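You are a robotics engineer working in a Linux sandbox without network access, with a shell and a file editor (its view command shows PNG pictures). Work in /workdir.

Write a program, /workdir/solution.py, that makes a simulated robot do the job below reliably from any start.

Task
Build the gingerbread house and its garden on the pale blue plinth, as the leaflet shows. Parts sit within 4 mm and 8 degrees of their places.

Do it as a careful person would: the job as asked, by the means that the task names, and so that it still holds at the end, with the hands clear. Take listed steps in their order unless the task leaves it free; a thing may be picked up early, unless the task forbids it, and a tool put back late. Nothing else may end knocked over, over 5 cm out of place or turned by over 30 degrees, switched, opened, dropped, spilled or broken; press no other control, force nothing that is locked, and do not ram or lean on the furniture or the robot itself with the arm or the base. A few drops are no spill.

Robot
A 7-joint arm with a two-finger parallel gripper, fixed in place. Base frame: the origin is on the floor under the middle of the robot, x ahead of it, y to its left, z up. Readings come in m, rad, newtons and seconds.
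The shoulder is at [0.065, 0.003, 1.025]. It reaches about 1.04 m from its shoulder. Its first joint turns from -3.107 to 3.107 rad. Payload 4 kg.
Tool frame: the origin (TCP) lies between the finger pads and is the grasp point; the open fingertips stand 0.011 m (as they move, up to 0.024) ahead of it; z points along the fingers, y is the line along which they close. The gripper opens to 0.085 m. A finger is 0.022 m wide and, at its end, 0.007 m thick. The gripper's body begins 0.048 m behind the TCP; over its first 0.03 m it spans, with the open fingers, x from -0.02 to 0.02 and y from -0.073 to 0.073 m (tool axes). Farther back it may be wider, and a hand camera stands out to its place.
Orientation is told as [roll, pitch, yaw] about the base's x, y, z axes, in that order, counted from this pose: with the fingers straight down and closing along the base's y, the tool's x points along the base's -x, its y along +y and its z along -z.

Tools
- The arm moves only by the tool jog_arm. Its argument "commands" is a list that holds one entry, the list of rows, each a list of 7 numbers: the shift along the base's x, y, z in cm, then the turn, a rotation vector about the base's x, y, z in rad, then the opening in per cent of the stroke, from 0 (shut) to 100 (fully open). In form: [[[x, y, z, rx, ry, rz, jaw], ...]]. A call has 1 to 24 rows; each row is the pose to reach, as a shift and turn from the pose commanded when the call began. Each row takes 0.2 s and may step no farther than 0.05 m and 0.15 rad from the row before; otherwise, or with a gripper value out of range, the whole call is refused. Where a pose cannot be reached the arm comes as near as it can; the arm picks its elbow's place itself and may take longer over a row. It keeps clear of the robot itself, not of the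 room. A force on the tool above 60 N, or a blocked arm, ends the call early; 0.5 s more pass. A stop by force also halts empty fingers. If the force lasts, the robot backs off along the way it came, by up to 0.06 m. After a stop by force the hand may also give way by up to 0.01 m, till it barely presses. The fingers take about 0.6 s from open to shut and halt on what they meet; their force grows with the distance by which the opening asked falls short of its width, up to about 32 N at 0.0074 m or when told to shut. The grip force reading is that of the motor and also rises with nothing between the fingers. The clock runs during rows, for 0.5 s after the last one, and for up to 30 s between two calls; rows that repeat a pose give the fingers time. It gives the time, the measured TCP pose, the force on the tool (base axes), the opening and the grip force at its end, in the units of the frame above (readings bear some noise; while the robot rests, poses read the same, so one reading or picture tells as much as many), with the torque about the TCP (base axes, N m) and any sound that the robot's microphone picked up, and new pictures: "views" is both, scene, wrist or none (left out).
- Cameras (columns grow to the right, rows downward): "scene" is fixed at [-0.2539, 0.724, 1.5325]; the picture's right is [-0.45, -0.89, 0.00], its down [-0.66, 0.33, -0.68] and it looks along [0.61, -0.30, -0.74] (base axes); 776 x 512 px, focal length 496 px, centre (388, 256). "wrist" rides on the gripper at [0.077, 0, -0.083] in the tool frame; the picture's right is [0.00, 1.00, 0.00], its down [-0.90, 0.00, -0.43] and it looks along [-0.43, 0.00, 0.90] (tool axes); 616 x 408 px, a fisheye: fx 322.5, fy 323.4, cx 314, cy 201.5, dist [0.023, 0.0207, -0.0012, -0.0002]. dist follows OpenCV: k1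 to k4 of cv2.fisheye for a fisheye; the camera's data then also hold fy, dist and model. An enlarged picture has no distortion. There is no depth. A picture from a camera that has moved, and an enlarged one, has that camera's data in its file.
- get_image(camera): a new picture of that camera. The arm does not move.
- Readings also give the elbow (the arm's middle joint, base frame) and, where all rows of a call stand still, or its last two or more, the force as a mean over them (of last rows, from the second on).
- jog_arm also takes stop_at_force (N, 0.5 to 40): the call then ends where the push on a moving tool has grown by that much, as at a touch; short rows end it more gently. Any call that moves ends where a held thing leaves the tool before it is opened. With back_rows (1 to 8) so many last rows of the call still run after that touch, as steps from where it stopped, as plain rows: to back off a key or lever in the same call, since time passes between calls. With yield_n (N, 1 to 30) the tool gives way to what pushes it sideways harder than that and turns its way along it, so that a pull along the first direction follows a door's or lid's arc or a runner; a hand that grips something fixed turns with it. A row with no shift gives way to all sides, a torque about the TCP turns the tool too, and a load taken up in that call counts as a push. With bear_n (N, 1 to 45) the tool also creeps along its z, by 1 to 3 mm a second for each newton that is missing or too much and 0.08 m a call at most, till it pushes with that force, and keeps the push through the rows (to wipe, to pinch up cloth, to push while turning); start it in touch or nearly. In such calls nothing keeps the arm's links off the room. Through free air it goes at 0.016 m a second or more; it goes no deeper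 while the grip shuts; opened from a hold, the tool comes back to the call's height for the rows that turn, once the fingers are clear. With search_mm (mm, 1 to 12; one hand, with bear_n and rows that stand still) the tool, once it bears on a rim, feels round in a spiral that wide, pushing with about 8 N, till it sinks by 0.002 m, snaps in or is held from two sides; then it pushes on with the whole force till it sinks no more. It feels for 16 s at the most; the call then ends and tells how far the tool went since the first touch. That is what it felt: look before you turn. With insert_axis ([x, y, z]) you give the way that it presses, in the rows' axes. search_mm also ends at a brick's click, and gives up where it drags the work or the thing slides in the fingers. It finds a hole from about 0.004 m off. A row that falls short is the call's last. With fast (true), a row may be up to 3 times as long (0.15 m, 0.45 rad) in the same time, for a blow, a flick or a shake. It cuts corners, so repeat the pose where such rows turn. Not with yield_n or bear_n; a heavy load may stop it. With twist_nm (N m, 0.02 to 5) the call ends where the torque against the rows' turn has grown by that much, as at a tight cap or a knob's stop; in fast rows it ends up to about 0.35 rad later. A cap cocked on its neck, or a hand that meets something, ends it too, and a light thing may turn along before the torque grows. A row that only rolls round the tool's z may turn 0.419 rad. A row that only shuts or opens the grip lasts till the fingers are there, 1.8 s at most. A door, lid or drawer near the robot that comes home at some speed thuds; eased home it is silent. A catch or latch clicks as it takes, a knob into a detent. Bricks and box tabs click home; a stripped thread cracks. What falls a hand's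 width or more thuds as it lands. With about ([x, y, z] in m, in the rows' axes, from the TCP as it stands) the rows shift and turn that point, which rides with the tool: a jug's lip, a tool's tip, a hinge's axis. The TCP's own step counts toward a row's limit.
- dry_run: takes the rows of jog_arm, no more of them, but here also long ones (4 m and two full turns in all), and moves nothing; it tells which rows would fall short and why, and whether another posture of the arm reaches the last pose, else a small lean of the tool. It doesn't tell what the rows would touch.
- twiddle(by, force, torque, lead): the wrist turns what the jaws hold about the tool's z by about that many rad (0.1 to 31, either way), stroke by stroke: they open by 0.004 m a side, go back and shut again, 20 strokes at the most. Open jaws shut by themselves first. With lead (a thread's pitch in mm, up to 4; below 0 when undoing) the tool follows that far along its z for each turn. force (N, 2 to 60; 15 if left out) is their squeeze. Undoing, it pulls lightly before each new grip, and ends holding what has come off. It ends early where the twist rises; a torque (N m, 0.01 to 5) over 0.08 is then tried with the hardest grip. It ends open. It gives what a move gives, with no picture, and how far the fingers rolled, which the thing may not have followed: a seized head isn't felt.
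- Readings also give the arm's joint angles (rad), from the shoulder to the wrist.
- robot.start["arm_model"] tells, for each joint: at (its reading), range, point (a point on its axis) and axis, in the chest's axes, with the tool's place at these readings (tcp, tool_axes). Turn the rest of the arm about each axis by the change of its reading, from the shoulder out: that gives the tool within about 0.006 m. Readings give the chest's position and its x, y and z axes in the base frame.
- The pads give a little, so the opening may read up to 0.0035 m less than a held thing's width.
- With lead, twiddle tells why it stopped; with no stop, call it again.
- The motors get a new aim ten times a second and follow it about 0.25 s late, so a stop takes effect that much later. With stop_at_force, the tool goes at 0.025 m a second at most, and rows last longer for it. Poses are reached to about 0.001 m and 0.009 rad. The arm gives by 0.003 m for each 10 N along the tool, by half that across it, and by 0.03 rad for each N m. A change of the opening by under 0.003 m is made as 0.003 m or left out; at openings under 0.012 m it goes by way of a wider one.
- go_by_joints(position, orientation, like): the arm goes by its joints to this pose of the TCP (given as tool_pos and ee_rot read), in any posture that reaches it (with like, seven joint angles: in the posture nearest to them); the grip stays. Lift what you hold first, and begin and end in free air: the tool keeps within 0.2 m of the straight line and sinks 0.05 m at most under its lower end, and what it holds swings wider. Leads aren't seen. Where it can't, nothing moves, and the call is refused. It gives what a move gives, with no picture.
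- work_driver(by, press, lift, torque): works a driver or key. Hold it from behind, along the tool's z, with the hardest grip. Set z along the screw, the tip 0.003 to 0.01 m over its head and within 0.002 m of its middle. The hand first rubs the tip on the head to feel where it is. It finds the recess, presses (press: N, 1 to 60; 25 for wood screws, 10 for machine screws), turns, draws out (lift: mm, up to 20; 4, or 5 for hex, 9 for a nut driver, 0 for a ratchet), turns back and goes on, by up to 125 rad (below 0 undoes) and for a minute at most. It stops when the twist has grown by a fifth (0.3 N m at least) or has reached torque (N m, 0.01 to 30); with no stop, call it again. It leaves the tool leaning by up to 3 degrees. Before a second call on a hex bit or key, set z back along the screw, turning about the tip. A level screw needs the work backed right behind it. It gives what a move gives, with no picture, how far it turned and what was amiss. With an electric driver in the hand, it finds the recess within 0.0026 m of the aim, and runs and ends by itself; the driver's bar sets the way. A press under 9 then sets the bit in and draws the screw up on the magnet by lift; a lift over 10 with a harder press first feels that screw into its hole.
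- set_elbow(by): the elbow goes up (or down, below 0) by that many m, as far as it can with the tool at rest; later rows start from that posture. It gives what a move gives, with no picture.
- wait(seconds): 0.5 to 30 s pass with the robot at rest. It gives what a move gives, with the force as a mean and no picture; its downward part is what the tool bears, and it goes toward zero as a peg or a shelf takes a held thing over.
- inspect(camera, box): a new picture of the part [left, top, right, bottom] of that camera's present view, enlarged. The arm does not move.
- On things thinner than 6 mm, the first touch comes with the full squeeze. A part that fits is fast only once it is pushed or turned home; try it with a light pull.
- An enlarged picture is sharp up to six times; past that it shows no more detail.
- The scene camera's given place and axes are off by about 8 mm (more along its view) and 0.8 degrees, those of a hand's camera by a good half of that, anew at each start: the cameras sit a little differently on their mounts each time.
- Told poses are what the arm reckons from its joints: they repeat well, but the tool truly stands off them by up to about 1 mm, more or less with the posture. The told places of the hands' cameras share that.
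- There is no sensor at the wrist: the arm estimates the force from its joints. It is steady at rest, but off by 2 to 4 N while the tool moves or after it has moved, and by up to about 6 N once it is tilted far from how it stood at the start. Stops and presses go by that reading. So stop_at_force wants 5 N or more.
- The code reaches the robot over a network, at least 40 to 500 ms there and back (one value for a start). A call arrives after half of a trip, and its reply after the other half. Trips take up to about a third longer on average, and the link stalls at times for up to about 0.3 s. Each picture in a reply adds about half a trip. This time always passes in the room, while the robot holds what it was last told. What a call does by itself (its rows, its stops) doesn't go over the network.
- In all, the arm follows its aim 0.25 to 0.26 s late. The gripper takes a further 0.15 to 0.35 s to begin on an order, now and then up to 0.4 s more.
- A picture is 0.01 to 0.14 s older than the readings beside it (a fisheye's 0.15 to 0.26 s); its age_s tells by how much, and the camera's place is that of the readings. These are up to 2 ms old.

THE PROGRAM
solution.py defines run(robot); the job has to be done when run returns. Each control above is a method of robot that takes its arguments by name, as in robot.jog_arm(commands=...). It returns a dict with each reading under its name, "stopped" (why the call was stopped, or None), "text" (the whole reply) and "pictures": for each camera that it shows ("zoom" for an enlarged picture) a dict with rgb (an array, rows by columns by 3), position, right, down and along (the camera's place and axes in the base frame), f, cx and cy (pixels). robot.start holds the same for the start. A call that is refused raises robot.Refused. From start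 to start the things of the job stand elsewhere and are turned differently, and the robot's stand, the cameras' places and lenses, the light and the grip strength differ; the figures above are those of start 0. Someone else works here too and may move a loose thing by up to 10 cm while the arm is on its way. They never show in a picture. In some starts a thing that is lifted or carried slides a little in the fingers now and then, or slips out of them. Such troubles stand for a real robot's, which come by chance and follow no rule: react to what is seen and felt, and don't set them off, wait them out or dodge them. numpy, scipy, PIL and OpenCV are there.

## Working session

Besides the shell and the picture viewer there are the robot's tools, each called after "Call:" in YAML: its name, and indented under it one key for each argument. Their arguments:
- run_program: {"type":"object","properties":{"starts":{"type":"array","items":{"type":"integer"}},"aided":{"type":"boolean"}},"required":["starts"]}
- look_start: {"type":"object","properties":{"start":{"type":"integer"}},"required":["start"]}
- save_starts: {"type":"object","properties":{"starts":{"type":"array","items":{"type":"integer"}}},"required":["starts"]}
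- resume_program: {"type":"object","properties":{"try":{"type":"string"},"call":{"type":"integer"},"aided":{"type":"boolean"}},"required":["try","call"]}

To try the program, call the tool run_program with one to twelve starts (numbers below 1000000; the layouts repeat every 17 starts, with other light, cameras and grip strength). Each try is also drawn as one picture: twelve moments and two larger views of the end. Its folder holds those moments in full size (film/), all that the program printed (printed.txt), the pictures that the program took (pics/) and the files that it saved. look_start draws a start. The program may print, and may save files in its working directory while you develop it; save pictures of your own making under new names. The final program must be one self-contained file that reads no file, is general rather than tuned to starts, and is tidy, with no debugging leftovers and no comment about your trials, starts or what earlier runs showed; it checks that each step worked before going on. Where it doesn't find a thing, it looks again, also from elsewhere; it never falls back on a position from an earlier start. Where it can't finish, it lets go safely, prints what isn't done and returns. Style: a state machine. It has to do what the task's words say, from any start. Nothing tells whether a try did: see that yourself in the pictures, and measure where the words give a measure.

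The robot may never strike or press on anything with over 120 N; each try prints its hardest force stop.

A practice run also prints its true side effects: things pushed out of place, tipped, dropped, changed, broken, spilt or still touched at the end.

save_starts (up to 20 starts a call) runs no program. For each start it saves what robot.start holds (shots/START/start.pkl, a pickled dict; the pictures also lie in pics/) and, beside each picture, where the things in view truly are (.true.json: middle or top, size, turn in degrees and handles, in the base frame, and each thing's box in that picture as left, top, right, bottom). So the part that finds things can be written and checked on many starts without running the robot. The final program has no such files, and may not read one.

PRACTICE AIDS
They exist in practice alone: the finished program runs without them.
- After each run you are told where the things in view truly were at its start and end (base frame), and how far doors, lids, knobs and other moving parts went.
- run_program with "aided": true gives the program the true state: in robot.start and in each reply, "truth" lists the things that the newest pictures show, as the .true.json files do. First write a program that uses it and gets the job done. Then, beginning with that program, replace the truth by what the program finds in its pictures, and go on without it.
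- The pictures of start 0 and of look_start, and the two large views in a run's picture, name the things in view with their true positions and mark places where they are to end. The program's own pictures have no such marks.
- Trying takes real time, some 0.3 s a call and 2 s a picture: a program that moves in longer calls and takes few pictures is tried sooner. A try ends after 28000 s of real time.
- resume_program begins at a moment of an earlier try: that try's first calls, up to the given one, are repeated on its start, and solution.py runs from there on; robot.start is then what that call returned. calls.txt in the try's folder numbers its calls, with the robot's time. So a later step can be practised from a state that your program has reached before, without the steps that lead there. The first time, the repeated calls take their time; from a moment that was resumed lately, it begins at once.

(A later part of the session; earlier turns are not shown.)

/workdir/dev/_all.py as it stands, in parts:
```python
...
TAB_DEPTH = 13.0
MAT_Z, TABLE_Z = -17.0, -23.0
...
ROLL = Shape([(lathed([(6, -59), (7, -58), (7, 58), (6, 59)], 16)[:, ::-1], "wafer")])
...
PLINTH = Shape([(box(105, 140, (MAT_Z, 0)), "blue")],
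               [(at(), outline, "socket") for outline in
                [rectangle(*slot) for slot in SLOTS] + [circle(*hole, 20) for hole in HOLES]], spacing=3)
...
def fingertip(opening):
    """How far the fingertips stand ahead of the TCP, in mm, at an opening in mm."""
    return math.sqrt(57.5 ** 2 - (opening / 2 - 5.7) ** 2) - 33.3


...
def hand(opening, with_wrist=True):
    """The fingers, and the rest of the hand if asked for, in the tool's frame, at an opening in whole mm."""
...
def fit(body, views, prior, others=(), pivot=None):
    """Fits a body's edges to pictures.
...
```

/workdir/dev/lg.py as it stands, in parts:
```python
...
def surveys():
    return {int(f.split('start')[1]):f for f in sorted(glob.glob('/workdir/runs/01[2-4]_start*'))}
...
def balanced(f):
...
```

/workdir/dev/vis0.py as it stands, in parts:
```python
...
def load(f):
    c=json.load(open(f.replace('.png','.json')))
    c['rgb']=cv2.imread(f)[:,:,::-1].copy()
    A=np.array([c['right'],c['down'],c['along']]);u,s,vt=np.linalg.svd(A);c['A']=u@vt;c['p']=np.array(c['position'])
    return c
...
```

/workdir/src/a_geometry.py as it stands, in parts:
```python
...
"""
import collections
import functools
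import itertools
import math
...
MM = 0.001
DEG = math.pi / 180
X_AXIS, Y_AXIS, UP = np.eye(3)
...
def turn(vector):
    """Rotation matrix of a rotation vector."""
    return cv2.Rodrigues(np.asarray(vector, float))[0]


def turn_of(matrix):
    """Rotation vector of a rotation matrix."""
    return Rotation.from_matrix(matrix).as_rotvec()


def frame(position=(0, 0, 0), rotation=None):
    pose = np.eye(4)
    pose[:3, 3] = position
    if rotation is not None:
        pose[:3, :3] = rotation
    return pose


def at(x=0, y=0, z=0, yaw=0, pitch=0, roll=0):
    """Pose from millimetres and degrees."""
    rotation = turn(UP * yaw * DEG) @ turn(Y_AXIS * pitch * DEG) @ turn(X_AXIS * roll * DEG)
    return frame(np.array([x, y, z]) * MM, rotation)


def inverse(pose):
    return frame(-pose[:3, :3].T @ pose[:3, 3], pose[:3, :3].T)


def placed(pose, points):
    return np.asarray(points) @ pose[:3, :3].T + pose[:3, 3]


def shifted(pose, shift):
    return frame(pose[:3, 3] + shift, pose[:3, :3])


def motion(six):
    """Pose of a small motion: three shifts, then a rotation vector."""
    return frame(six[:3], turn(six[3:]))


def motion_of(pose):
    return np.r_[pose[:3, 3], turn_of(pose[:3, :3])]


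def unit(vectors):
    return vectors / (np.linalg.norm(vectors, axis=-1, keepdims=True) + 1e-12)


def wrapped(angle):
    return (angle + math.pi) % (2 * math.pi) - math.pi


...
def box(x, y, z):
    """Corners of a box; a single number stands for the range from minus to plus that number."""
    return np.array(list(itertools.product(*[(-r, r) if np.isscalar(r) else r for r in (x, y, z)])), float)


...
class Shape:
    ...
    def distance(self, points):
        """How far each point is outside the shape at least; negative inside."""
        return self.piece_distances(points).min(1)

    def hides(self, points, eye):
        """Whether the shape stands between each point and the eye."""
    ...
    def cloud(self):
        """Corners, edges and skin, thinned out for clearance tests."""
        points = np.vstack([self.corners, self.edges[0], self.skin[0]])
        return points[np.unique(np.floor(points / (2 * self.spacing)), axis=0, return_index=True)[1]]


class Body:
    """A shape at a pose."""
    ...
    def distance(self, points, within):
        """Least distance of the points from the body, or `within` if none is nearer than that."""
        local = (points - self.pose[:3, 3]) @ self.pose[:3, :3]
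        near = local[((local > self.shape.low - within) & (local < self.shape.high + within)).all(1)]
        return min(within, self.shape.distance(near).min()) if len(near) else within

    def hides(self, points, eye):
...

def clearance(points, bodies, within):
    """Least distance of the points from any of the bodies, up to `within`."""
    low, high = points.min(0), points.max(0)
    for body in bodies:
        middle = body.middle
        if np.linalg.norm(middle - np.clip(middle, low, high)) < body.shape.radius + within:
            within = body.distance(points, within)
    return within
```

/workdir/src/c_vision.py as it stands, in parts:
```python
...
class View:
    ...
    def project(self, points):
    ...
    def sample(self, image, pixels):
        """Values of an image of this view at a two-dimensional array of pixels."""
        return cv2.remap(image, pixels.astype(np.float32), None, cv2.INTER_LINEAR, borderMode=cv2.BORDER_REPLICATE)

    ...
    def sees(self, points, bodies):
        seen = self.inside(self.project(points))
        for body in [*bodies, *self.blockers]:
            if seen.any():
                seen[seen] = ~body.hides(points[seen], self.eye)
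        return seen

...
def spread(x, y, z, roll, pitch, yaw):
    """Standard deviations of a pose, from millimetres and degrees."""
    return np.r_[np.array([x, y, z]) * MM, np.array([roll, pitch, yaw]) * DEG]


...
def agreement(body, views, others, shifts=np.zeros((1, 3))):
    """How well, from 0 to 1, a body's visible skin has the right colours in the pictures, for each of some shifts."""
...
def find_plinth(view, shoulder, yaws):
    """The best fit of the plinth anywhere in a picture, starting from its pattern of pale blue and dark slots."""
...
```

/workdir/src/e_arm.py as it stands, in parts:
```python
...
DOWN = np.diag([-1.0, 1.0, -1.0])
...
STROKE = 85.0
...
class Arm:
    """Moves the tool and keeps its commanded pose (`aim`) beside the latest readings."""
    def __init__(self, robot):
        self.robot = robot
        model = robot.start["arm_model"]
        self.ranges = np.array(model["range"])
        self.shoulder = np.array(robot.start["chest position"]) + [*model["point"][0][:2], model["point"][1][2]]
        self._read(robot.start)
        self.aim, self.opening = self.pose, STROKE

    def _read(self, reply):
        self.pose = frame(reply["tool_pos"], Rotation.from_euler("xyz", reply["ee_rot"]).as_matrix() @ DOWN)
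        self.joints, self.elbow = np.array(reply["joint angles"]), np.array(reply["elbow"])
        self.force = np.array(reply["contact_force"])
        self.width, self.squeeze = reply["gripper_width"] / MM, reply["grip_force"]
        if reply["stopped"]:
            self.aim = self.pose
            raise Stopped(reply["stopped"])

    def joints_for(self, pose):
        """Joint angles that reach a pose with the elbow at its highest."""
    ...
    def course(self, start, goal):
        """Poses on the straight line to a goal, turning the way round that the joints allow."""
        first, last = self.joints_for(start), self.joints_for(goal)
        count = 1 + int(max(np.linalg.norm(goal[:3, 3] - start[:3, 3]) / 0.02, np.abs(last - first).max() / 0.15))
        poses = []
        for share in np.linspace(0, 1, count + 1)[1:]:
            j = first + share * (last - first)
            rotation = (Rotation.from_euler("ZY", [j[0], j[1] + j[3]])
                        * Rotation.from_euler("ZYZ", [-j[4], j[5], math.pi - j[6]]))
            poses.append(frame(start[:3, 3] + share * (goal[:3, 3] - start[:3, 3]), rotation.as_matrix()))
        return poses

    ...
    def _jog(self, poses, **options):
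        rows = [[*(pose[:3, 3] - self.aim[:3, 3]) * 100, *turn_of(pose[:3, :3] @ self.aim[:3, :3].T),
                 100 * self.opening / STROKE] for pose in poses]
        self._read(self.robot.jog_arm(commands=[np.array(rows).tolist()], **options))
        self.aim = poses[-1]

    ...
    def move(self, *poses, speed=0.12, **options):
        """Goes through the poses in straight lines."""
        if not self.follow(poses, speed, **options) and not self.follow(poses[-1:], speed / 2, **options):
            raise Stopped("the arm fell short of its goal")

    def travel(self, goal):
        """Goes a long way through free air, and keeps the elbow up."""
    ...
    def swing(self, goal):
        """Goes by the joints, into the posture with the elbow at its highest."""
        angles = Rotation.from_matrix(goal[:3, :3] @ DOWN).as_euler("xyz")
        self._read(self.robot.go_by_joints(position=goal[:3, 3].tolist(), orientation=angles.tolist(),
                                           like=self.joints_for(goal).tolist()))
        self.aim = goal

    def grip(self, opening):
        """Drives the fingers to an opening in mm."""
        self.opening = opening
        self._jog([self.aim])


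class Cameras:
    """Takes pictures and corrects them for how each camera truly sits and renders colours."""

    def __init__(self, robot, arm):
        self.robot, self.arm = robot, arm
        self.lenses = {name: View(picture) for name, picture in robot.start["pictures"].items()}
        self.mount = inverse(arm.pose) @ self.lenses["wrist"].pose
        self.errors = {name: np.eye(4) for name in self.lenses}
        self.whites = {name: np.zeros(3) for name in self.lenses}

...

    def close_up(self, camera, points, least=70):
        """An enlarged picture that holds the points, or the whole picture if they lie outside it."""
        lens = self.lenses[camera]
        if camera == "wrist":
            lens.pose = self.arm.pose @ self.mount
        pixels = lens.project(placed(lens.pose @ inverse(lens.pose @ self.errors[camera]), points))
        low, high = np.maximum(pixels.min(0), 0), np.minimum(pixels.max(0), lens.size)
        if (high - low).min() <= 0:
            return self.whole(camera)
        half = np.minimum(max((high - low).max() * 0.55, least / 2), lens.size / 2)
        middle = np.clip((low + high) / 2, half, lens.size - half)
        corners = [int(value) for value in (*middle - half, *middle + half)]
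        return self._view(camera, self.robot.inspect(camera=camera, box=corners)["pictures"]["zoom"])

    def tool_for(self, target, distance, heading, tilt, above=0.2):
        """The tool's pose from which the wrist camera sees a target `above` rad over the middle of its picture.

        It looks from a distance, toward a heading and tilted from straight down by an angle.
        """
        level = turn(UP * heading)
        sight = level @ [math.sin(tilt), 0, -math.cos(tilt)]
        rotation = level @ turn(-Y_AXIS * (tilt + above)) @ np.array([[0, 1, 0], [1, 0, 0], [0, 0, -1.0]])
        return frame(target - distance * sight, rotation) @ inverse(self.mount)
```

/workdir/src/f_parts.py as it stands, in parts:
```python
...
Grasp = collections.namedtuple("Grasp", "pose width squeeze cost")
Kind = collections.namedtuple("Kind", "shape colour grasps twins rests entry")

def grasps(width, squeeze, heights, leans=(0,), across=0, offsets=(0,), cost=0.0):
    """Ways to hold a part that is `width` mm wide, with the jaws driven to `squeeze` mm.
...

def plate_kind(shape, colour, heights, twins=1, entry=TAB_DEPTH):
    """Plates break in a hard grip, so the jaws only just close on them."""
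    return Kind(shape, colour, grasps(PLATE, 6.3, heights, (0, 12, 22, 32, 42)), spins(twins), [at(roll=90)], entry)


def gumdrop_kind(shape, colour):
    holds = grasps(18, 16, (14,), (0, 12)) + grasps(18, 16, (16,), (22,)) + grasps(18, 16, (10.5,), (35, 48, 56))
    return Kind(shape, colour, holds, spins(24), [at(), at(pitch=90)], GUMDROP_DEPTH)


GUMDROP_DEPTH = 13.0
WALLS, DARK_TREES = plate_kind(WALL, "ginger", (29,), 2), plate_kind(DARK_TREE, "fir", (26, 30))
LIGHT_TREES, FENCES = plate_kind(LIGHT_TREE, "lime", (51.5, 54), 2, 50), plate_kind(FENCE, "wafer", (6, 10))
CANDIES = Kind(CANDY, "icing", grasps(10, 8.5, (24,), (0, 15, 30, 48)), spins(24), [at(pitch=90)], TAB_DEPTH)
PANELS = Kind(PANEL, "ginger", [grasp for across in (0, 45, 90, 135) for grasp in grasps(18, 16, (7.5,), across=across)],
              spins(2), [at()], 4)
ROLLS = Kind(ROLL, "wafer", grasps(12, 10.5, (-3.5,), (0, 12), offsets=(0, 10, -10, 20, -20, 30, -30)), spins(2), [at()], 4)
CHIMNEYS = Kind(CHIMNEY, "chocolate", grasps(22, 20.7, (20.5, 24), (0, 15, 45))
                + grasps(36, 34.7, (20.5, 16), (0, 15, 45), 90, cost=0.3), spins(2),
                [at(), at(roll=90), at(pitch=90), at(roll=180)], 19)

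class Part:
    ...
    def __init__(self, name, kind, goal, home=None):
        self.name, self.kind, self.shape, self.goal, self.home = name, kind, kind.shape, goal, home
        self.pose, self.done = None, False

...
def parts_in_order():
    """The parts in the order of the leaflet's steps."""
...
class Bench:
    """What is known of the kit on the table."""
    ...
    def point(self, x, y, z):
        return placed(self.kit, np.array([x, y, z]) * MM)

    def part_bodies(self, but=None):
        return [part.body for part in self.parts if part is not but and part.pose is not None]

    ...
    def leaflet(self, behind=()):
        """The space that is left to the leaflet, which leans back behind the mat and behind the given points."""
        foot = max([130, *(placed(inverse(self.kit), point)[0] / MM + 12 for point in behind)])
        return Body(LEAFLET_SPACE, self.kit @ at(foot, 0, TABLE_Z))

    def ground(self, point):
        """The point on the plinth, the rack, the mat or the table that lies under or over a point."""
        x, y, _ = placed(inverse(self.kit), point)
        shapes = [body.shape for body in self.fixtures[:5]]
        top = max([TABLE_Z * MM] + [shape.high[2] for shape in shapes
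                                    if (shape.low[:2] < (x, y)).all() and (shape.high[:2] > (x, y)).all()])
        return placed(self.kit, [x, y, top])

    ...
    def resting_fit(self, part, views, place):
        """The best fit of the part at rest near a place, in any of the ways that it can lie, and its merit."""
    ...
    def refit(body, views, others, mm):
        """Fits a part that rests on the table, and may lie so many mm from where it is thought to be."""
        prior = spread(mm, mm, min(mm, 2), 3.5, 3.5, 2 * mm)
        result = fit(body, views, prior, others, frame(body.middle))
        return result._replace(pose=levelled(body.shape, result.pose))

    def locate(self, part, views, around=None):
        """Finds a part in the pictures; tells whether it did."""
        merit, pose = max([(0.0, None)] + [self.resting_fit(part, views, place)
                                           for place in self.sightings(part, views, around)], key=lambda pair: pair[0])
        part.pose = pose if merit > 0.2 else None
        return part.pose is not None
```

View /workdir/pics/m.png

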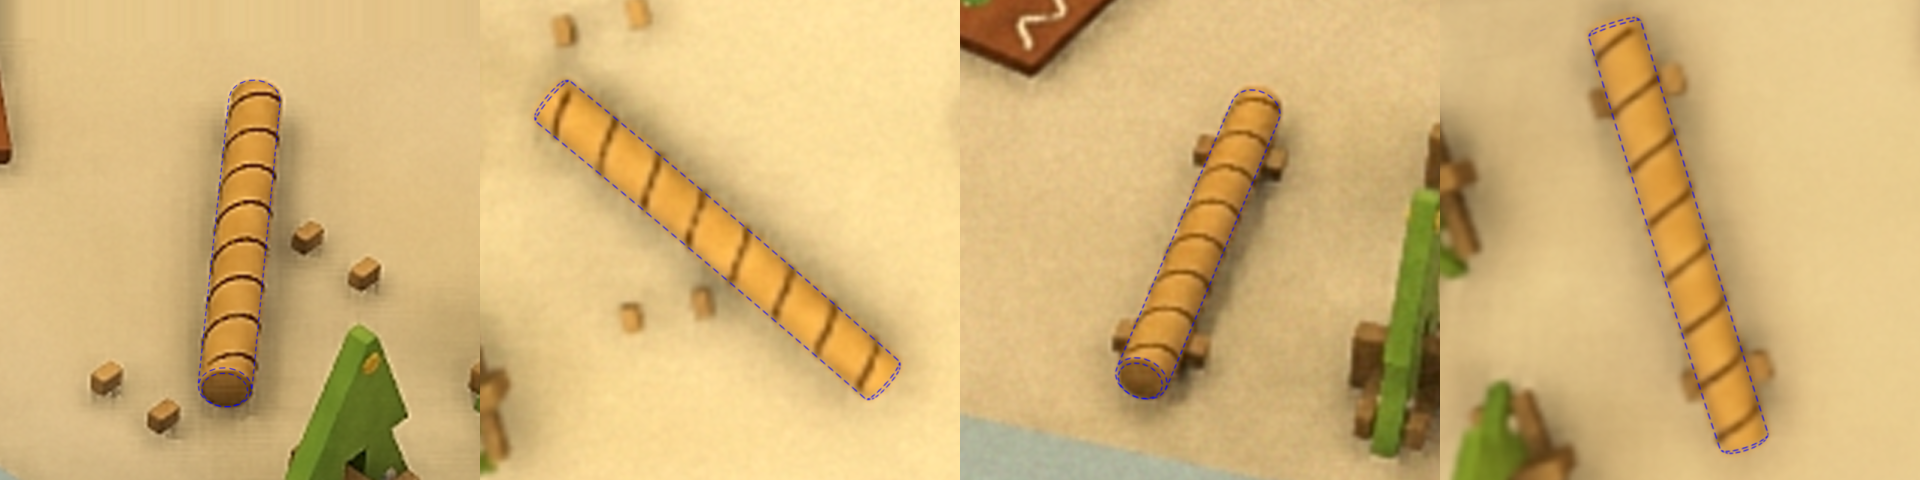

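```bash
cd /workdir; python - <<'E'
s=open('/workdir/src/a_geometry.py').read()
a=s.index('def clearance(')
s=s[:a]+'''def gaps(movers, bodies, within):
    """For each of the bodies, its least distance from any of the movers, up to `within`."""
    points = np.vstack([placed(mover.pose, mover.shape.cloud) for mover in movers])
    low, high = points.min(0), points.max(0)
    result = np.full(len(bodies), within)
    for index, body in enumerate(bodies):
        middle = body.middle
        if np.linalg.norm(middle - np.clip(middle, low, high)) < body.shape.radius + within:
            result[index] = body.distance(points, within)
        if 0 < result[index] < within:
            corners = placed(body.pose, body.shape.corners)
            result[index] = min(mover.distance(corners, result[index]) for mover in movers)
    return result
'''
open('/workdir/src/a_geometry.py','w').write(s)

s=open('/workdir/src/f_parts.py').read()
s=s.replace('"shape colour grasps twins rests entry")','"shape colour grasps twins rests stages")')
s=s.replace("twins=1, entry=TAB_DEPTH):","twins=1, stages=TAB_STAGES):").replace("[at(roll=90)], entry)","[at(roll=90)], stages)")
s=s.replace("at(pitch=90)], GUMDROP_DEPTH)","at(pitch=90)], TAB_STAGES)").replace("2, 50), plate_kind","2, (54, 43, 18)), plate_kind").replace("[at(pitch=90)], TAB_DEPTH)","[at(pitch=90)], TAB_STAGES)")
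s=s.replace("[at()], 4)","[at()], (10,))").replace("at(roll=180)], 19)","at(roll=180)], (23,))").replace("grasps(12, 10.5,","grasps(14, 10.5,")
s=s.replace('''twins rests stages")
''','''twins rests stages")
TAB_STAGES = (TAB_DEPTH + 4, TAB_DEPTH - 5)
''').replace("merit > 0.2 else","merit > 0.3 else")
open('/workdir/src/f_parts.py','w').write(s)

s=open('/workdir/src/e_arm.py').read()
s=s.replace('''        first, last = self.joints_for(start), self.joints_for(goal)
''','''        first, last = self.joints_for(start), self.joints_for(goal)
        if start is self.aim:
            first[6] = self.joints[6] + wrapped(first[6] - self.joints[6])
''')
s=s.replace("        self.aim, self.opening = self.pose, STROKE\n","        self.aim, self.opening, self.arrivals = self.pose, STROKE, 0\n")
s=s.replace('''            self.aim = self.pose
            raise Stopped''','''            self.aim, self.arrivals = self.pose, 0
            raise Stopped''').replace('''                self.aim = self.pose
                return False
''','''                self.aim, self.arrivals = self.pose, 0
                return False
            if not options:
                self.arrivals += 1
                self.aim = self.aim @ motion(miss * max(0.08, 1 / (self.arrivals + 1)))
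''')
s=s.replace("def close_up(self, camera, points, least=70)","def close_up(self, camera, points, least=90)")
s=s.replace("self.whites = {name: np.zeros(3) for name in self.lenses}","self.whites = dict.fromkeys(self.lenses)").replace("above=0.2)","above=0.12)")
open('/workdir/src/e_arm.py','w').write(s)
E
cat > src/h_plan.py <<'E'


# ---------------------------------------------------------------------------------------------------- planning

ROOMY, TIGHT = 8 * MM, 0.6 * MM
Pick = collections.namedtuple("Pick", "cost tool opening")
Place = collections.namedtuple("Place", "cost goal route retreat opening")
Plan = collections.namedtuple("Plan", "cost grasp pick place stages final")


def crowding(movers, bodies):
    """A cost that grows as the movers come near the bodies, and is prohibitive where they touch."""
    distances = gaps(movers, bodies, ROOMY)
    return 3 * ((1 - distances / ROOMY) ** 2).sum() + 100 * (distances.min() < TIGHT)


def cheapest(options, bound=100.0):
    """The cheapest outcome under a bound; each option is a least cost and a function that works out the rest."""
    best = None
    for least, work_out in sorted(options, key=lambda option: option[0]):
        if least >= bound:
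            break
        outcome = work_out(least)
        if outcome is not None and outcome.cost < bound:
            best, bound = outcome, outcome.cost
    return best


class Planner:
    """Chooses grasps, ways and viewpoints that the arm reaches and that keep the hand off everything else."""

    def __init__(self, arm, cameras, bench):
        self.arm, self.cameras, self.bench = arm, cameras, bench

    def strain(self, tool):
        """A cost that grows as the joints come near their limits, at a pose and over it."""
        slack = min(self.arm.slack(tool), self.arm.slack(shifted(tool, 0.08 * UP)))
        return 100 if slack < 0.08 else 6 * max(0.0, 0.45 - slack)

    def pick(self, part, grasp, bound):
        """The best way to come down on a part with a grasp."""
        bodies = self.bench.bodies(part) + [self.bench.leaflet(placed(part.pose, part.shape.corners))]

        def work_out(tool, opening, least):
            hands = [Body(hand(opening), shifted(tool, height * MM * UP)) for height in (0, 15, 35, 60)]
            return Pick(least + crowding(hands, bodies), tool, opening)

        tools = [part.pose @ twin @ grasp.pose for twin in part.kind.twins]
        return cheapest([(self.strain(tool) + 30 * tool[2, 1] ** 2 + extra,
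                          functools.partial(work_out, tool, round(grasp.width + play)))
                         for tool in tools for play, extra in ((13, 0), (7, 0.5))], bound)

    def routes(self, goal, height):
        """Ways for a part to get over its goal: straight, from the front, or twisted between its neighbours."""
        entry, front = goal @ at(z=height), -45 * MM * self.bench.kit[:3, 0]
        return [(0.0, [entry @ at(z=25), entry]),
                (0.8, [shifted(entry, front + 20 * MM * UP), shifted(entry, front), entry]),
                *[(0.8, [entry @ at(z=60, yaw=twist), entry @ at(yaw=twist), entry]) for twist in (25, -25)]]

    def place(self, part, grasp, goal, height, bound):
        """The best way to bring a part to a goal with a grasp, and to leave it there."""
        bodies = self.bench.bodies(part) + [self.bench.leaflet()]
        opening = round(grasp.width + 9)

        def bring(goal, route, least):
            poses = [*route[:-1], *[shifted(route[0], rise * MM * UP) for rise in (25, 50)]]
            hands = [Body(hand(round(grasp.width)), pose @ grasp.pose) for pose in route + poses[-2:]]
            unseen = 1 - self.visible(part, route[-1], route[-1] @ grasp.pose)
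            cost = crowding(hands, bodies) + crowding([Body(part.shape, pose) for pose in poses], bodies)
            return Place(least + cost + 3 * unseen, goal, route, None, opening)

        def leave(place, retreat, least):
            tool = place.goal @ grasp.pose
            hands = [Body(hand(opening), shifted(tool, retreat * share + rise * MM * UP))
                     for share, rise in ((0, 0), (0.3, 0), (0.6, 0), (1, 0), (1, 25), (1, 50))]
            return place._replace(cost=least + crowding(hands, bodies), retreat=retreat)

        def work_out(goal, least):
            tool = goal @ grasp.pose
            if gaps([Body(hand(opening), tool)], bodies, ROOMY).min() < TIGHT:
                return None
            place = cheapest([(least + extra + self.strain(route[0] @ grasp.pose) / 2, functools.partial(bring, goal, route))
                              for extra, route in self.routes(goal, height)], bound)
            ways = [goal[:3, 2], -tool[:3, 2], -self.bench.kit[:3, 0]]
            return place and cheapest([(place.cost + 0.1 * rank, functools.partial(leave, place, way * 45 * MM))
                                       for rank, way in enumerate(ways) if abs(way @ tool[:3, 1]) < 0.05], bound)

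        goals = [goal @ twin for twin in part.kind.twins]
        return cheapest([(self.strain(goal @ grasp.pose), functools.partial(work_out, goal)) for goal in goals], bound)

    def visible(self, part, pose, tool):
        """The share of a part at a pose that the rest of the kit leaves open to the wrist camera."""
        points = placed(pose, part.shape.cloud[::len(part.shape.cloud) // 40 + 1])
        eye = (tool @ self.cameras.mount)[:3, 3]
        return 1 - np.any([body.hides(points, eye) for body in self.bench.part_bodies(part)], 0).mean()

    def transfer(self, part, goal, stages, final):
        """The best plan for taking a part to a goal, or None."""
        def work_out(grasp, least):
            pick = self.pick(part, grasp, 100 - least)
            place = pick and self.place(part, grasp, goal, stages[0], 100 - least - pick.cost)
            return place and Plan(least + pick.cost + place.cost, grasp, pick, place, stages, final)

        return cheapest([(grasp.cost, functools.partial(work_out, grasp)) for grasp in part.kind.grasps])

    def plan(self, part):
        """A plan that takes a part to its place or, failing that, sets it down handier on a free spot of the mat."""
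        plan = self.transfer(part, self.bench.kit @ part.goal, part.kind.stages, True)
        spots = [self.bench.point(x, y, MAT_Z) for x, y in ((30, -260), (30, -360), (-138, 90), (-138, -90), (-115, 230))]
        spot = max(spots, key=lambda point: min(0.09, *(np.linalg.norm(body.middle - point) - body.shape.radius
                                                        for body in self.bench.part_bodies(part))))
        for rest in part.kind.rests:
            if plan is None and abs(rest[2, :3] @ part.pose[2, :3]) < 0.8:
                lowest = placed(rest, part.shape.corners)[:, 2].min()
                plan = self.transfer(part, frame(spot - lowest * UP, self.bench.kit[:3, :3]) @ rest, (12,), False)
        return plan

    def viewpoints(self, target, distance, count, part=None):
        """Tool poses from which the wrist camera sees a point from well different directions."""
        bodies, options = self.bench.bodies(), []
        for heading, tilt in itertools.product(np.arange(0, 360, 20) * DEG, (0.1, 0.35, 0.6, 0.8)):
            tool = self.cameras.tool_for(target, distance, heading, tilt)
            if self.arm.slack(tool) > 0.15:
                options.append((abs(tilt - 0.4), unit(target - (tool @ self.cameras.mount)[:3, 3]), tool))
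        Viewpoint = collections.namedtuple("Viewpoint", "cost sight tool")

        def work_out(sight, tool, least):
            room = gaps([Body(hand(round(self.arm.opening)), tool)], [*bodies, self.bench.leaflet([target])], 0.02)
            unseen = 0 if part is None else 1 - self.visible(part, part.pose, tool)
            return Viewpoint(least + 4 * unseen + 100 * (room.min() < 0.02), sight, tool)

        chosen, joints = [], self.arm.joints
        for _ in range(count):
            best = cheapest([(cost + 0.15 * np.abs(self.arm.joints_for(tool) - joints).max()
                              + sum(4 * max(0.0, 0.65 - np.linalg.norm(sight - other.sight)) for other in chosen),
                              functools.partial(work_out, sight, tool)) for cost, sight, tool in options])
            if best is not None:
                chosen.append(best)
                joints = self.arm.joints_for(best.tool)
        return [viewpoint.tool for viewpoint in chosen]

    def level_for(self, goal, carried):
        """The lowest height at which the hand, with what it carries, gets from where it is to over a goal."""
        start, bodies = self.arm.aim, self.bench.bodies(carried)
        shapes = [(hand(round(self.arm.opening)), np.eye(4))]
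        if carried is not None:
            shapes.append((carried.shape, carried.held))
        lowest = max(start[2, 3], goal[2, 3])
        for level in lowest + np.arange(0, 0.2, 0.01):
            ends = [shifted(end, (level - end[2, 3]) * UP) for end in (start, goal)]
            movers = (([Body(shape, tool @ offset) for shape, offset in shapes]) for tool in self.arm.course(*ends)[:-1])
            if all(gaps(mover, bodies, 0.014).min() >= 0.014 for mover in movers):
                break
        return level
E
cat > src/i_builder.py <<'E'


# ---------------------------------------------------------------------------------------------------- the job

PLINTH_TOP = np.array(list(itertools.product(range(-95, 96, 10), range(-130, 131, 10), [0]))) * MM
GENTLY = {"speed": 0.025, "stop_at_force": 12}
MOST_ATTEMPTS = 5


class Builder:
    """The state machine.  Each state is a method that does one step, checks it, and returns the next state."""

    def __init__(self, robot):
        self.robot = robot
        self.arm = Arm(robot)
        self.cameras = Cameras(robot, self.arm)
        self.kit = self.bench = self.planner = None
        self.part = self.plan = None
        self.holding, self.drift = False, np.eye(4)
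        self.attempts, self.tries = collections.Counter(), collections.Counter()

    def run(self):
        state = self.find_kit
        while state is not None:
            try:
                state = state()
            except (Stopped, self.robot.Refused) as trouble:
                state = functools.partial(self.recover, trouble)

    def again(self, what, most):
        """Counts one more try at something, and tells whether that is still allowed."""
        self.tries[what] += 1
        return self.tries[what] <= most

    # ------------------------------------------------------------------------------------------------ helpers

    def heading_of(self, point):
        x, y, _ = point - self.arm.shoulder
        return math.atan2(y, x)

    def stand_by(self, heading):
        """Brings the tool high over the table, toward a heading, with the elbow up."""
        side = -math.copysign(1, self.arm.joints[6])
        for reach, twist in itertools.product((0.44, 0.5), (1.2, 0.6, 2.0, -1.2)):
            goal = frame(self.arm.shoulder + [reach * math.cos(heading), reach * math.sin(heading), 0.03],
                         turn(UP * (heading + side * twist)) @ DOWN)
            with contextlib.suppress(self.robot.Refused):
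                return self.arm.swing(goal)
        return self.arm.travel(goal)

    def go(self, goal):
        """Takes the hand up, across and down to a pose, clear of everything."""
        level = self.planner.level_for(goal, self.part if self.holding else None)
        if level > self.arm.aim[2, 3] + 2 * MM:
            self.arm.move(shifted(self.arm.aim, (level - self.arm.aim[2, 3]) * UP))
        self.arm.travel(shifted(goal, (level - goal[2, 3]) * UP))
        if level > goal[2, 3] + 0.1 * MM:
            self.arm.move(goal)

    def balance(self, camera, views):
        """Takes the plinth's blue as the reference for a camera's colours."""
        points, bodies = placed(self.kit, PLINTH_TOP), self.bench.part_bodies() if self.bench else ()
        pixels = [view.project(points[view.sees(points, bodies)]) for view in views]
        logs = [view.sample(view.logs, seen[None])[0] for view, seen in zip(views, pixels) if len(seen)]
        self.cameras.whites[camera] = np.median(np.vstack(logs), 0)
        for view in views:
            view.white = self.cameras.whites[camera]

    def look_around(self, target, distance, count, part=None):
        """Wrist pictures of a point from several sides; enlarged ones if they are of a part."""
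        views = []
        for tool in self.planner.viewpoints(target, distance, count, part):
            self.go(tool)
            self.arm.rest()
            views.append(self.cameras.whole("wrist") if part is None else self.close_up("wrist", part.body, 0.02))
        return views

    def close_up(self, camera, body, margin=0.008):
        corners = box(*zip(body.shape.low - margin, body.shape.high + margin))
        return self.cameras.close_up(camera, placed(body.pose, corners))

    def merit(self, result, views):
        """How well a fit of the present part is borne out by both edges and colours."""
        return result.quality * agreement(Body(self.part.shape, result.pose), views, self.bench.bodies(self.part))[0]

    # ------------------------------------------------------------------------------------------------ getting ready

    def find_kit(self):
        """Finds the plinth roughly, in the scene camera's picture or else in the wrist camera's."""
        heading = self.heading_of(self.arm.pose[:3, 3])
        for camera, change in (("scene", None), ("scene", 0.8), ("wrist", None), ("scene", -0.8), ("wrist", None)):
            if change is not None:
                self.stand_by(heading + change)
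            result = find_plinth(self.cameras.whole(camera), self.arm.shoulder, range(0, 360, 5))
            if result.quality > 0.68:
                self.kit = result.pose
                return self.calibrate
        return self.finish

    def calibrate(self):
        """Looks at the plinth from five sides, to learn just where it is and how the wrist camera sits."""
        self.stand_by(self.heading_of(self.arm.pose[:3, 3]))
        side, tools, views, plinths = -math.copysign(1, self.arm.joints[6]), [], [], []
        for heading, tilt in ((90, 0.15), (70, 0.7), (180, 0.3), (-90, 0.15), (-70, 0.7)):
            middle = self.kit[:3, 3]
            self.arm.travel(self.cameras.tool_for(middle, 0.29, self.heading_of(middle) + side * heading * DEG, tilt))
            self.arm.rest()
            view = self.cameras.whole("wrist")
            result = fit(Body(PLINTH, self.kit), [view], spread(6, 6, 6, 1, 1, 1))
            if result.quality < 0.68:
                yaw = round(math.atan2(self.kit[1, 0], self.kit[0, 0]) / DEG)
                result = find_plinth(view, self.arm.shoulder, (yaw - 3, yaw, yaw + 3))
            result = fit(Body(PLINTH, result.pose), [view], spread(2, 2, 2, 0.7, 0.7, 0.7))
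            if result.quality > 0.68:
                self.kit = result.pose
                tools.append(view.pose @ inverse(self.cameras.mount))
                views.append(view)
                plinths.append(result.pose)
        error, self.kit, residual = calibrate(tools, views, plinths, self.cameras.mount) if len(views) > 3 else (None, None, 1)
        if residual > 1 * MM:
            return self.find_kit if self.again("calibration", 2) else self.finish
        self.cameras.errors["wrist"] = error
        for view in views:
            view.pose = view.pose @ error
        self.balance("wrist", views)
        self.bench = Bench(self.kit)
        self.planner = Planner(self.arm, self.cameras, self.bench)
        return functools.partial(self.survey, views)

    def register_scene(self):
        """Learns from the plinth how the scene camera sits, if it now has a good view of it."""
        view = self.close_up("scene", self.bench.plinth, 0.025)
        bodies, top = self.bench.part_bodies(), placed(self.kit, PLINTH_TOP)
        yaw = round(math.atan2(self.kit[1, 0], self.kit[0, 0]) / DEG)
        result = find_plinth(view, self.arm.shoulder, (yaw - 3, yaw, yaw + 3))
        result = fit(Body(PLINTH, result.pose), [view], spread(2, 2, 4, 0.7, 0.7, 0.7))
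        correction = self.kit @ inverse(result.pose)
        view.pose, told = correction @ view.pose, view.pose
        if result.quality > 0.65 and view.sees(top, bodies).mean() > 0.75:
            self.cameras.errors["scene"] = self.cameras.errors["scene"] @ inverse(told) @ view.pose
            self.balance("scene", [view])

    def survey(self, views=()):
        """Looks over the whole table for the parts that lie loose."""
        views = list(views)
        for side in (1, -1):
            views += self.look_around(self.bench.point(0, side * 330, MAT_Z), 0.38, 2)
            if self.cameras.whites["scene"] is None:
                self.register_scene()
            if self.cameras.whites["scene"] is not None:
                views.append(self.cameras.close_up("scene", placed(self.kit, box(210, 230, 20) * MM - [0, side * 0.3, 0])))
        for part in self.bench.parts:
            if part.pose is None:
                self.bench.locate(part, views)
        return self.choose

    # ------------------------------------------------------------------------------------------------ one part

    def choose(self):
        """Takes up the first part that is not in its place yet."""
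        self.part = next((part for part in self.bench.parts if not part.done), None)
        if self.part is None:
            return self.review
        self.attempts[self.part.name] += 1
        if self.attempts[self.part.name] > MOST_ATTEMPTS:
            return self.finish
        self.tries = collections.Counter(review=self.tries["review"])
        if self.part.pose is None:
            return self.search
        return self.reach if self.part.home is not None and self.attempts[self.part.name] == 1 else self.examine

    def search(self, around=None):
        """Looks for the part near a point, and then all over the table."""
        self.part.pose = None
        if around is not None:
            around = self.bench.ground(around)
            if self.bench.locate(self.part, self.look_around(around, 0.3, 3), around):
                return self.examine
        views = [view for x, y in ((0, -380), (0, -130), (0, 130), (0, 380))
                 for view in self.look_around(self.bench.point(x, y, MAT_Z), 0.34, 2)]
        return self.examine if self.bench.locate(self.part, views) else self.choose

    def examine(self):
        """Measures the part from close by, from two sides."""
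        part, place = self.part, self.part.body.middle
        views = self.look_around(place, 0.2, 2, part)
        result = self.bench.refit(part.body, views, self.bench.bodies(part), 2.5)
        merit, pose = self.merit(result, views), result.pose
        if merit < 0.4:
            merit, pose = max((merit, pose), self.bench.resting_fit(part, views, self.bench.ground(place)),
                              key=lambda pair: pair[0])
        if merit < 0.3:
            return functools.partial(self.search, place) if self.again("search", 3) else self.choose
        part.pose = pose
        return self.reach

    def sight_part(self):
        """Measures the part under the hand again; tells whether it is still there."""
        part = self.part
        self.arm.rest()
        view = self.close_up("wrist", part.body)
        result = fit(part.body, [view], spread(1.2, 1.2, 0.4, 1, 1, 2), self.bench.bodies(part), frame(part.body.middle))
        if self.merit(result, [view]) < 0.2:
            return False
        part.pose = result.pose
        return True

    def reach(self):
        """Plans the part's move, and brings the open fingers down on both sides of it."""
        part = self.part
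        self.plan = self.planner.plan(part)
        if self.plan is None:
            return self.choose
        pick = self.plan.pick
        hold = inverse(part.pose) @ pick.tool
        self.arm.opening = pick.opening
        self.go(shifted(pick.tool, 45 * MM * UP))
        if not self.sight_part():
            return self.examine if self.again("reach", 3) else self.choose
        self.arm.move(shifted(part.pose @ hold, 32 * MM * UP), part.pose @ hold, **GENTLY)
        if not self.sight_part():
            self.arm.move(shifted(self.arm.aim, 50 * MM * UP))
            return self.examine if self.again("reach", 3) else self.choose
        return self.grip

    def grip(self):
        """Closes the fingers on the part and lifts it."""
        part, grasp = self.part, self.plan.grasp
        self.arm.grip(grasp.squeeze)
        if self.arm.squeeze < 0.8:
            return self.let_go
        held = inverse(self.arm.pose) @ part.pose
        twins = [inverse(grasp.pose) @ inverse(twin) for twin in part.kind.twins]
        nearest = min(range(len(twins)), key=lambda k: np.linalg.norm(turn_of((inverse(twins[k]) @ held)[:3, :3])))
        part.held = held @ part.kind.twins[nearest]
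        self.holding = True
        self.arm.move(shifted(self.arm.aim, 32 * MM * UP), **GENTLY)
        return self.carry

    def carry(self):
        """Carries the part to where its way into its place begins."""
        self.go(self.plan.place.route[0] @ inverse(self.part.held))
        return self.approach

    def sight_held(self):
        """Measures the part in the hand, and the hand over the plinth; tells whether the part is still held."""
        part, arm = self.part, self.arm
        arm.rest()
        if arm.squeeze < 0.5:
            return False
        others, whole = self.bench.bodies(part), self.cameras.whole("wrist")
        part.pose = self.drift @ arm.pose @ part.held
        result = fit(self.bench.plinth, [whole], spread(0.7, 0.7, 0.7, 0.1, 0.1, 0.2), self.bench.part_bodies())
        self.drift = self.kit @ inverse(result.pose) if result.quality > 0.4 else np.eye(4)
        tool = self.drift @ arm.pose
        body = Body(part.shape, tool @ part.held)
        views = [self.close_up("wrist", body)]
        views[0].pose = self.drift @ views[0].pose
        if self.cameras.whites["scene"] is not None:
            views.append(self.close_up("scene", body))
        for view in views:
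            view.blockers[0].pose = tool
        pads = tool @ at(z=fingertip(self.plan.grasp.width) - 8)
        for scale in (1, 3):
            result = fit(body, views, spread(1.5 * scale, 0.4, 1.5 * scale, 0.7, 2.5 * scale, 1.2), others, pads)
            if self.merit(result, views) > 0.25:
                part.pose, part.held = result.pose, inverse(tool) @ result.pose
                return True
        return arm.squeeze > 0.8

    def tool_at(self, pose):
        """The pose to tell the arm for the held part to be at a pose."""
        return inverse(self.drift) @ pose @ inverse(self.part.held)

    def approach(self):
        """Brings the part right over its place."""
        if not self.sight_held():
            return self.lost
        for pose in self.plan.place.route:
            self.arm.move(self.tool_at(pose), speed=0.06, stop_at_force=12)
        return self.align

    def align(self):
        """Measures the part over its place until it stands true."""
        if not self.sight_held():
            return self.lost
        entry = self.plan.place.route[-1]
        miss = motion_of(inverse(entry) @ self.part.pose)
        if (np.linalg.norm(miss[:2]) > 1.2 * MM or np.linalg.norm(miss[3:]) > 2 * DEG) and self.again("align", 6):
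            self.arm.move(self.tool_at(entry), **GENTLY)
            return self.align
        return self.insert

    def insert(self):
        """Lets the part down by stages, checking at each that it has gone in and not stayed on a rim."""
        goal, stages = self.plan.place.goal, self.plan.stages
        self.arm.move(self.tool_at(goal @ at(z=stages[0] - 1.5)), **GENTLY)
        for height in stages[1:]:
            self.arm.move(self.tool_at(goal @ at(z=height)), speed=0.012, stop_at_force=12)
            if not self.sight_held():
                return self.lost
            if (inverse(goal) @ self.part.pose)[2, 3] > (height + 2.2) * MM:
                return self.withdraw
        self.arm.move(self.tool_at(goal), speed=0.012, stop_at_force=12)
        return self.release

    def withdraw(self):
        """Lifts a part that did not go in, for another try."""
        goal = self.plan.place.goal
        rise = self.plan.stages[0] * MM - (inverse(goal) @ self.drift @ self.arm.pose @ self.part.held)[2, 3]
        self.arm.move(shifted(self.arm.aim, goal[:3, 2] * (rise + 1 * MM)), speed=0.03)
        return self.align if self.again("insert", 5) else self.release

    def release(self):
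        """Opens the fingers and draws them off the part."""
        place = self.plan.place
        self.part.pose = self.drift @ self.arm.pose @ self.part.held
        self.holding = False
        self.arm.grip(place.opening)
        self.arm.move(shifted(self.arm.aim, place.retreat), speed=0.05, stop_at_force=12)
        return self.check if self.plan.final else self.examine

    def sits_right(self, part):
        """Whether a part is well within what the task allows of its place."""
        goal = self.kit @ part.goal
        miss = np.linalg.norm(part.body.middle - placed(goal, part.shape.middle))
        axes = [0] if part.shape is ROLL else [2] if len(part.kind.twins) > 2 else [0, 2]
        return miss < 3 * MM and all(abs(goal[:3, axis] @ part.pose[:3, axis]) > math.cos(6 * DEG) for axis in axes)

    def check(self):
        """Looks whether the part has stayed in its place."""
        part = self.part
        self.arm.rest()
        views = [self.close_up("wrist", part.body)]
        if self.cameras.whites["scene"] is not None:
            views.append(self.close_up("scene", part.body))
        for _ in range(2):
            result = fit(part.body, views, spread(1.2, 1.2, 1.5, 2, 2, 2), self.bench.bodies(part))
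            part.pose = result.pose
            part.done = self.merit(result, views) > 0.25 and self.sits_right(part)
            if part.done:
                break
            views = self.look_around(part.body.middle, 0.2, 2, part)
        return self.choose

    # ------------------------------------------------------------------------------------------------ trouble

    def let_go(self):
        """Opens the fingers where they are and lifts them clear."""
        self.holding = False
        self.arm.grip(self.plan.pick.opening)
        self.arm.move(shifted(self.arm.aim, 50 * MM * UP))
        return self.choose

    def lost(self):
        """The part has left the fingers."""
        print(f"the {self.part.name} has left the fingers")
        self.holding, place = False, self.arm.pose[:3, 3]
        self.arm.grip(self.plan.pick.opening)
        self.arm.move(shifted(self.arm.aim, 50 * MM * UP))
        return functools.partial(self.search, place)

    def recover(self, trouble):
        """After a move that ended early: backs off, and goes on from what the hand then holds."""
        print(f"stopped: {trouble}")
        if not self.again("recovery", 6) or self.bench is None:
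            return self.finish
        self.arm.move(shifted(self.arm.aim, 15 * MM * UP), speed=0.04)
        if not self.holding:
            self.arm.move(shifted(self.arm.aim, 40 * MM * UP))
            return self.choose
        return self.carry if self.arm.squeeze > 0.8 else self.lost

    # ------------------------------------------------------------------------------------------------ the end

    def review(self):
        return self.finish

    def finish(self):
        """Leaves the hand empty and clear of the house, and tells what is not done."""
        with contextlib.suppress(Stopped, self.robot.Refused):
            if self.bench is not None:
                self.go(self.planner.viewpoints(self.bench.point(-60, -250, 0), 0.36, 1)[0])
        missing = [part.name for part in (self.bench.parts if self.bench else parts_in_order()) if not part.done]
        print(f"not done: {', '.join(missing)}" if missing else "the house and its garden are built")


def run(robot):
    Builder(robot).run()
E
python - <<'E'
s=open('/workdir/src/a_geometry.py').read()
s=s.replace("import collections\n","import collections\nimport contextlib\n");open('/workdir/src/a_geometry.py','w').write(s)
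s=open('/workdir/src/e_arm.py').read()
s=s.replace('''        self.opening = opening
        self._jog([self.aim])
''','''        self.opening = opening
        self.rest()

    def rest(self):
        """Lets the arm settle, so that the next picture shows it where the readings say."""
        self._jog([self.aim])
''');open('/workdir/src/e_arm.py','w').write(s)
s=open('/workdir/src/f_parts.py').read()
s=s.replace("self.pose, self.done = None, False","self.pose, self.held, self.done = None, None, False");open('/workdir/src/f_parts.py','w').write(s)
E
cd dev; cat > t16.py <<'E'
from lg import *
import time
SS=[int(a) for a in sys.argv[1:]]
for s in SS:
    cache=f'/workdir/dev/loose{s}.pkl'
    if not os.path.exists(cache):
        kit,V,B=balanced(surveys()[s]);b=Bench(kit)
        for p in b.parts:
            if p.home is None: b.locate(p,V)
        pickle.dump((kit,[p.pose for p in b.parts]),open(cache,'wb'))
    kit,poses=pickle.load(open(cache,'rb'));b=Bench(kit)
    for p,q in zip(b.parts,poses): p.pose=q
    class R: start=pickle.load(open(f'/workdir/shots/{s%17}/start.pkl','rb'))
    a=Arm(R);c=Cameras(R,a);pl=Planner(a,c,b);print('start',s)
    for p in b.parts:
      for k in range(3):
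        t=time.time();P=pl.plan(p)
        if P is None: print(p.name,'NONE');break
        T=inverse(kit)@P.place.goal@P.grasp.pose;K=inverse(kit)@P.pick.tool
        if len(SS)==1 or P.cost>6 or not P.final: print(f"{p.name[:16]:16} {P.cost:.1f} g{P.grasp.cost:.1f} pk{P.pick.cost:.1f} pl{P.place.cost:.1f} open{P.pick.opening} z{K[:3,2].round(1)} x{K[:3,0].round(1)} -> z{T[:3,2].round(1)} x{T[:3,0].round(1)} route{len(P.place.route)} ret{(kit[:3,:3].T@P.place.retreat/.045).round(1)} {P.final} {time.time()-t:.1f}s")
        p.pose=P.place.goal
        if P.final: break
E
python t16.py 0
```

```text
start 0
door gable       0.2 g0.2 pk0.0 pl0.0 open20 z[-0.   0.2 -1. ] x[ 0.  -1.  -0.2] -> z[-0.   0.2 -1. ] x[-0.  -1.  -0.2] route2 ret[-0. -0.  1.] True 0.3s
window gable     0.7 g0.5 pk0.2 pl0.0 open20 z[ 0.   0.4 -0.9] x[0.  0.9 0.4] -> z[ 0.   0.4 -0.9] x[0.  0.9 0.4] route2 ret[-0. -0.  1.] True 0.1s
right wall       6.2 g0.2 pk1.7 pl4.3 open20 z[ 0.   0.2 -1. ] x[0.  1.  0.2] -> z[ 0.2 -0.  -1. ] x[ 1.  -0.   0.2] route3 ret[-0. -0.  1.] True 0.4s
left wall NONE
left roof panel  0.4 g0.0 pk0.0 pl0.4 open31 z[ 0.  0. -1.] x[0.4 0.9 0. ] -> z[ 0.  -0.6 -0.8] x[ 0.   0.8 -0.6] route2 ret[-0.   0.6  0.8] True 0.4s
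right roof panel 0.0 g0.0 pk0.0 pl0.0 open31 z[-0.  0. -1.] x[-0.5  0.9  0. ] -> z[-0.   0.6 -0.8] x[-0.7 -0.6 -0.4] route2 ret[-0.  -0.6  0.8] True 0.1s
ridge roll       2.5 g0.0 pk0.8 pl1.7 open27 z[-0.  0. -1.] x[ 0. -1. -0.] -> z[ 0. -0. -1.] x[ 1.  0. -0.] route2 ret[-0. -0.  1.] True 1.6s
chimney          0.7 g0.7 pk0.0 pl0.0 open35 z[ 0.   0.2 -1. ] x[0.2 1.  0.2] -> z[ 0.  0. -1.] x[ 0.  1. -0.] route2 ret[-0. -0.  1.] True 0.6s
right dark tree  0.0 g0.0 pk0.0 pl0.0 open20 z[-0.  0. -1.] x[-0. -1.  0.] -> z[-0.  0. -1.] x[-0. -1.  0.] route2 ret[-0. -0.  1.] True 0.1s
left dark tree half NONE
left light tree  0.0 g0.0 pk0.0 pl0.0 open20 z[-0.  0. -1.] x[-0. -1.  0.] -> z[ 0. -0. -1.] x[ 1.  0. -0.] route2 ret[-0. -0.  1.] True 0.0s
right light tree 1.2 g0.5 pk0.0 pl0.7 open20 z[-0.  0. -1.] x[-0. -1.  0.] -> z[ 0. -0. -1.] x[ 1.  0. -0.] route2 ret[-0. -0.  1.] True 0.4s
door NONE
figure           0.6 g0.5 pk0.0 pl0.1 open20 z[-0.  -0.4 -0.9] x[-0.  -0.9  0.4] -> z[-0.  -0.4 -0.9] x[-0.  -0.9  0.4] route2 ret[0.  0.4 0.9] True 0.2s
orange gumdrop   3.7 g1.4 pk1.8 pl0.6 open31 z[ 0.7 -0.  -0.7] x[-0.7  0.  -0.7] -> z[ 0.5  0.3 -0.8] x[0.7 0.4 0.6] route2 ret[-0. -0.  1.] False 2.8s
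orange gumdrop   6.4 g0.0 pk0.0 pl6.4 open31 z[-0.  0. -1.] x[-0. -1.  0.] -> z[-0.  0. -1.] x[-0.9 -0.5  0. ] route2 ret[-0. -0.  1.] True 1.6s
purple gumdrop NONE
right candy stic 0.0 g0.0 pk0.0 pl0.0 open23 z[-0.  0. -1.] x[-0. -1.  0.] -> z[ 0. -0. -1.] x[ 1.  0. -0.] route2 ret[-0. -0.  1.] True 0.2s
left candy stick 0.0 g0.0 pk0.0 pl0.0 open23 z[-0.  0. -1.] x[-0. -1.  0.] -> z[ 0. -0. -1.] x[ 1.  0. -0.] route2 ret[-0. -0.  1.] True 0.0s
right fence      0.4 g0.0 pk0.2 pl0.2 open20 z[-0.  0. -1.] x[-0. -1.  0.] -> z[-0.  0. -1.] x[-0. -1.  0.] route2 ret[-0. -0.  1.] True 0.2s
left fence       2.1 g1.0 pk0.5 pl0.6 open20 z[ 0.   0.2 -1. ] x[0.  1.  0.2] -> z[ 0.   0.2 -1. ] x[0.  1.  0.2] route2 ret[-0. -0.  1.] True 0.4s
```

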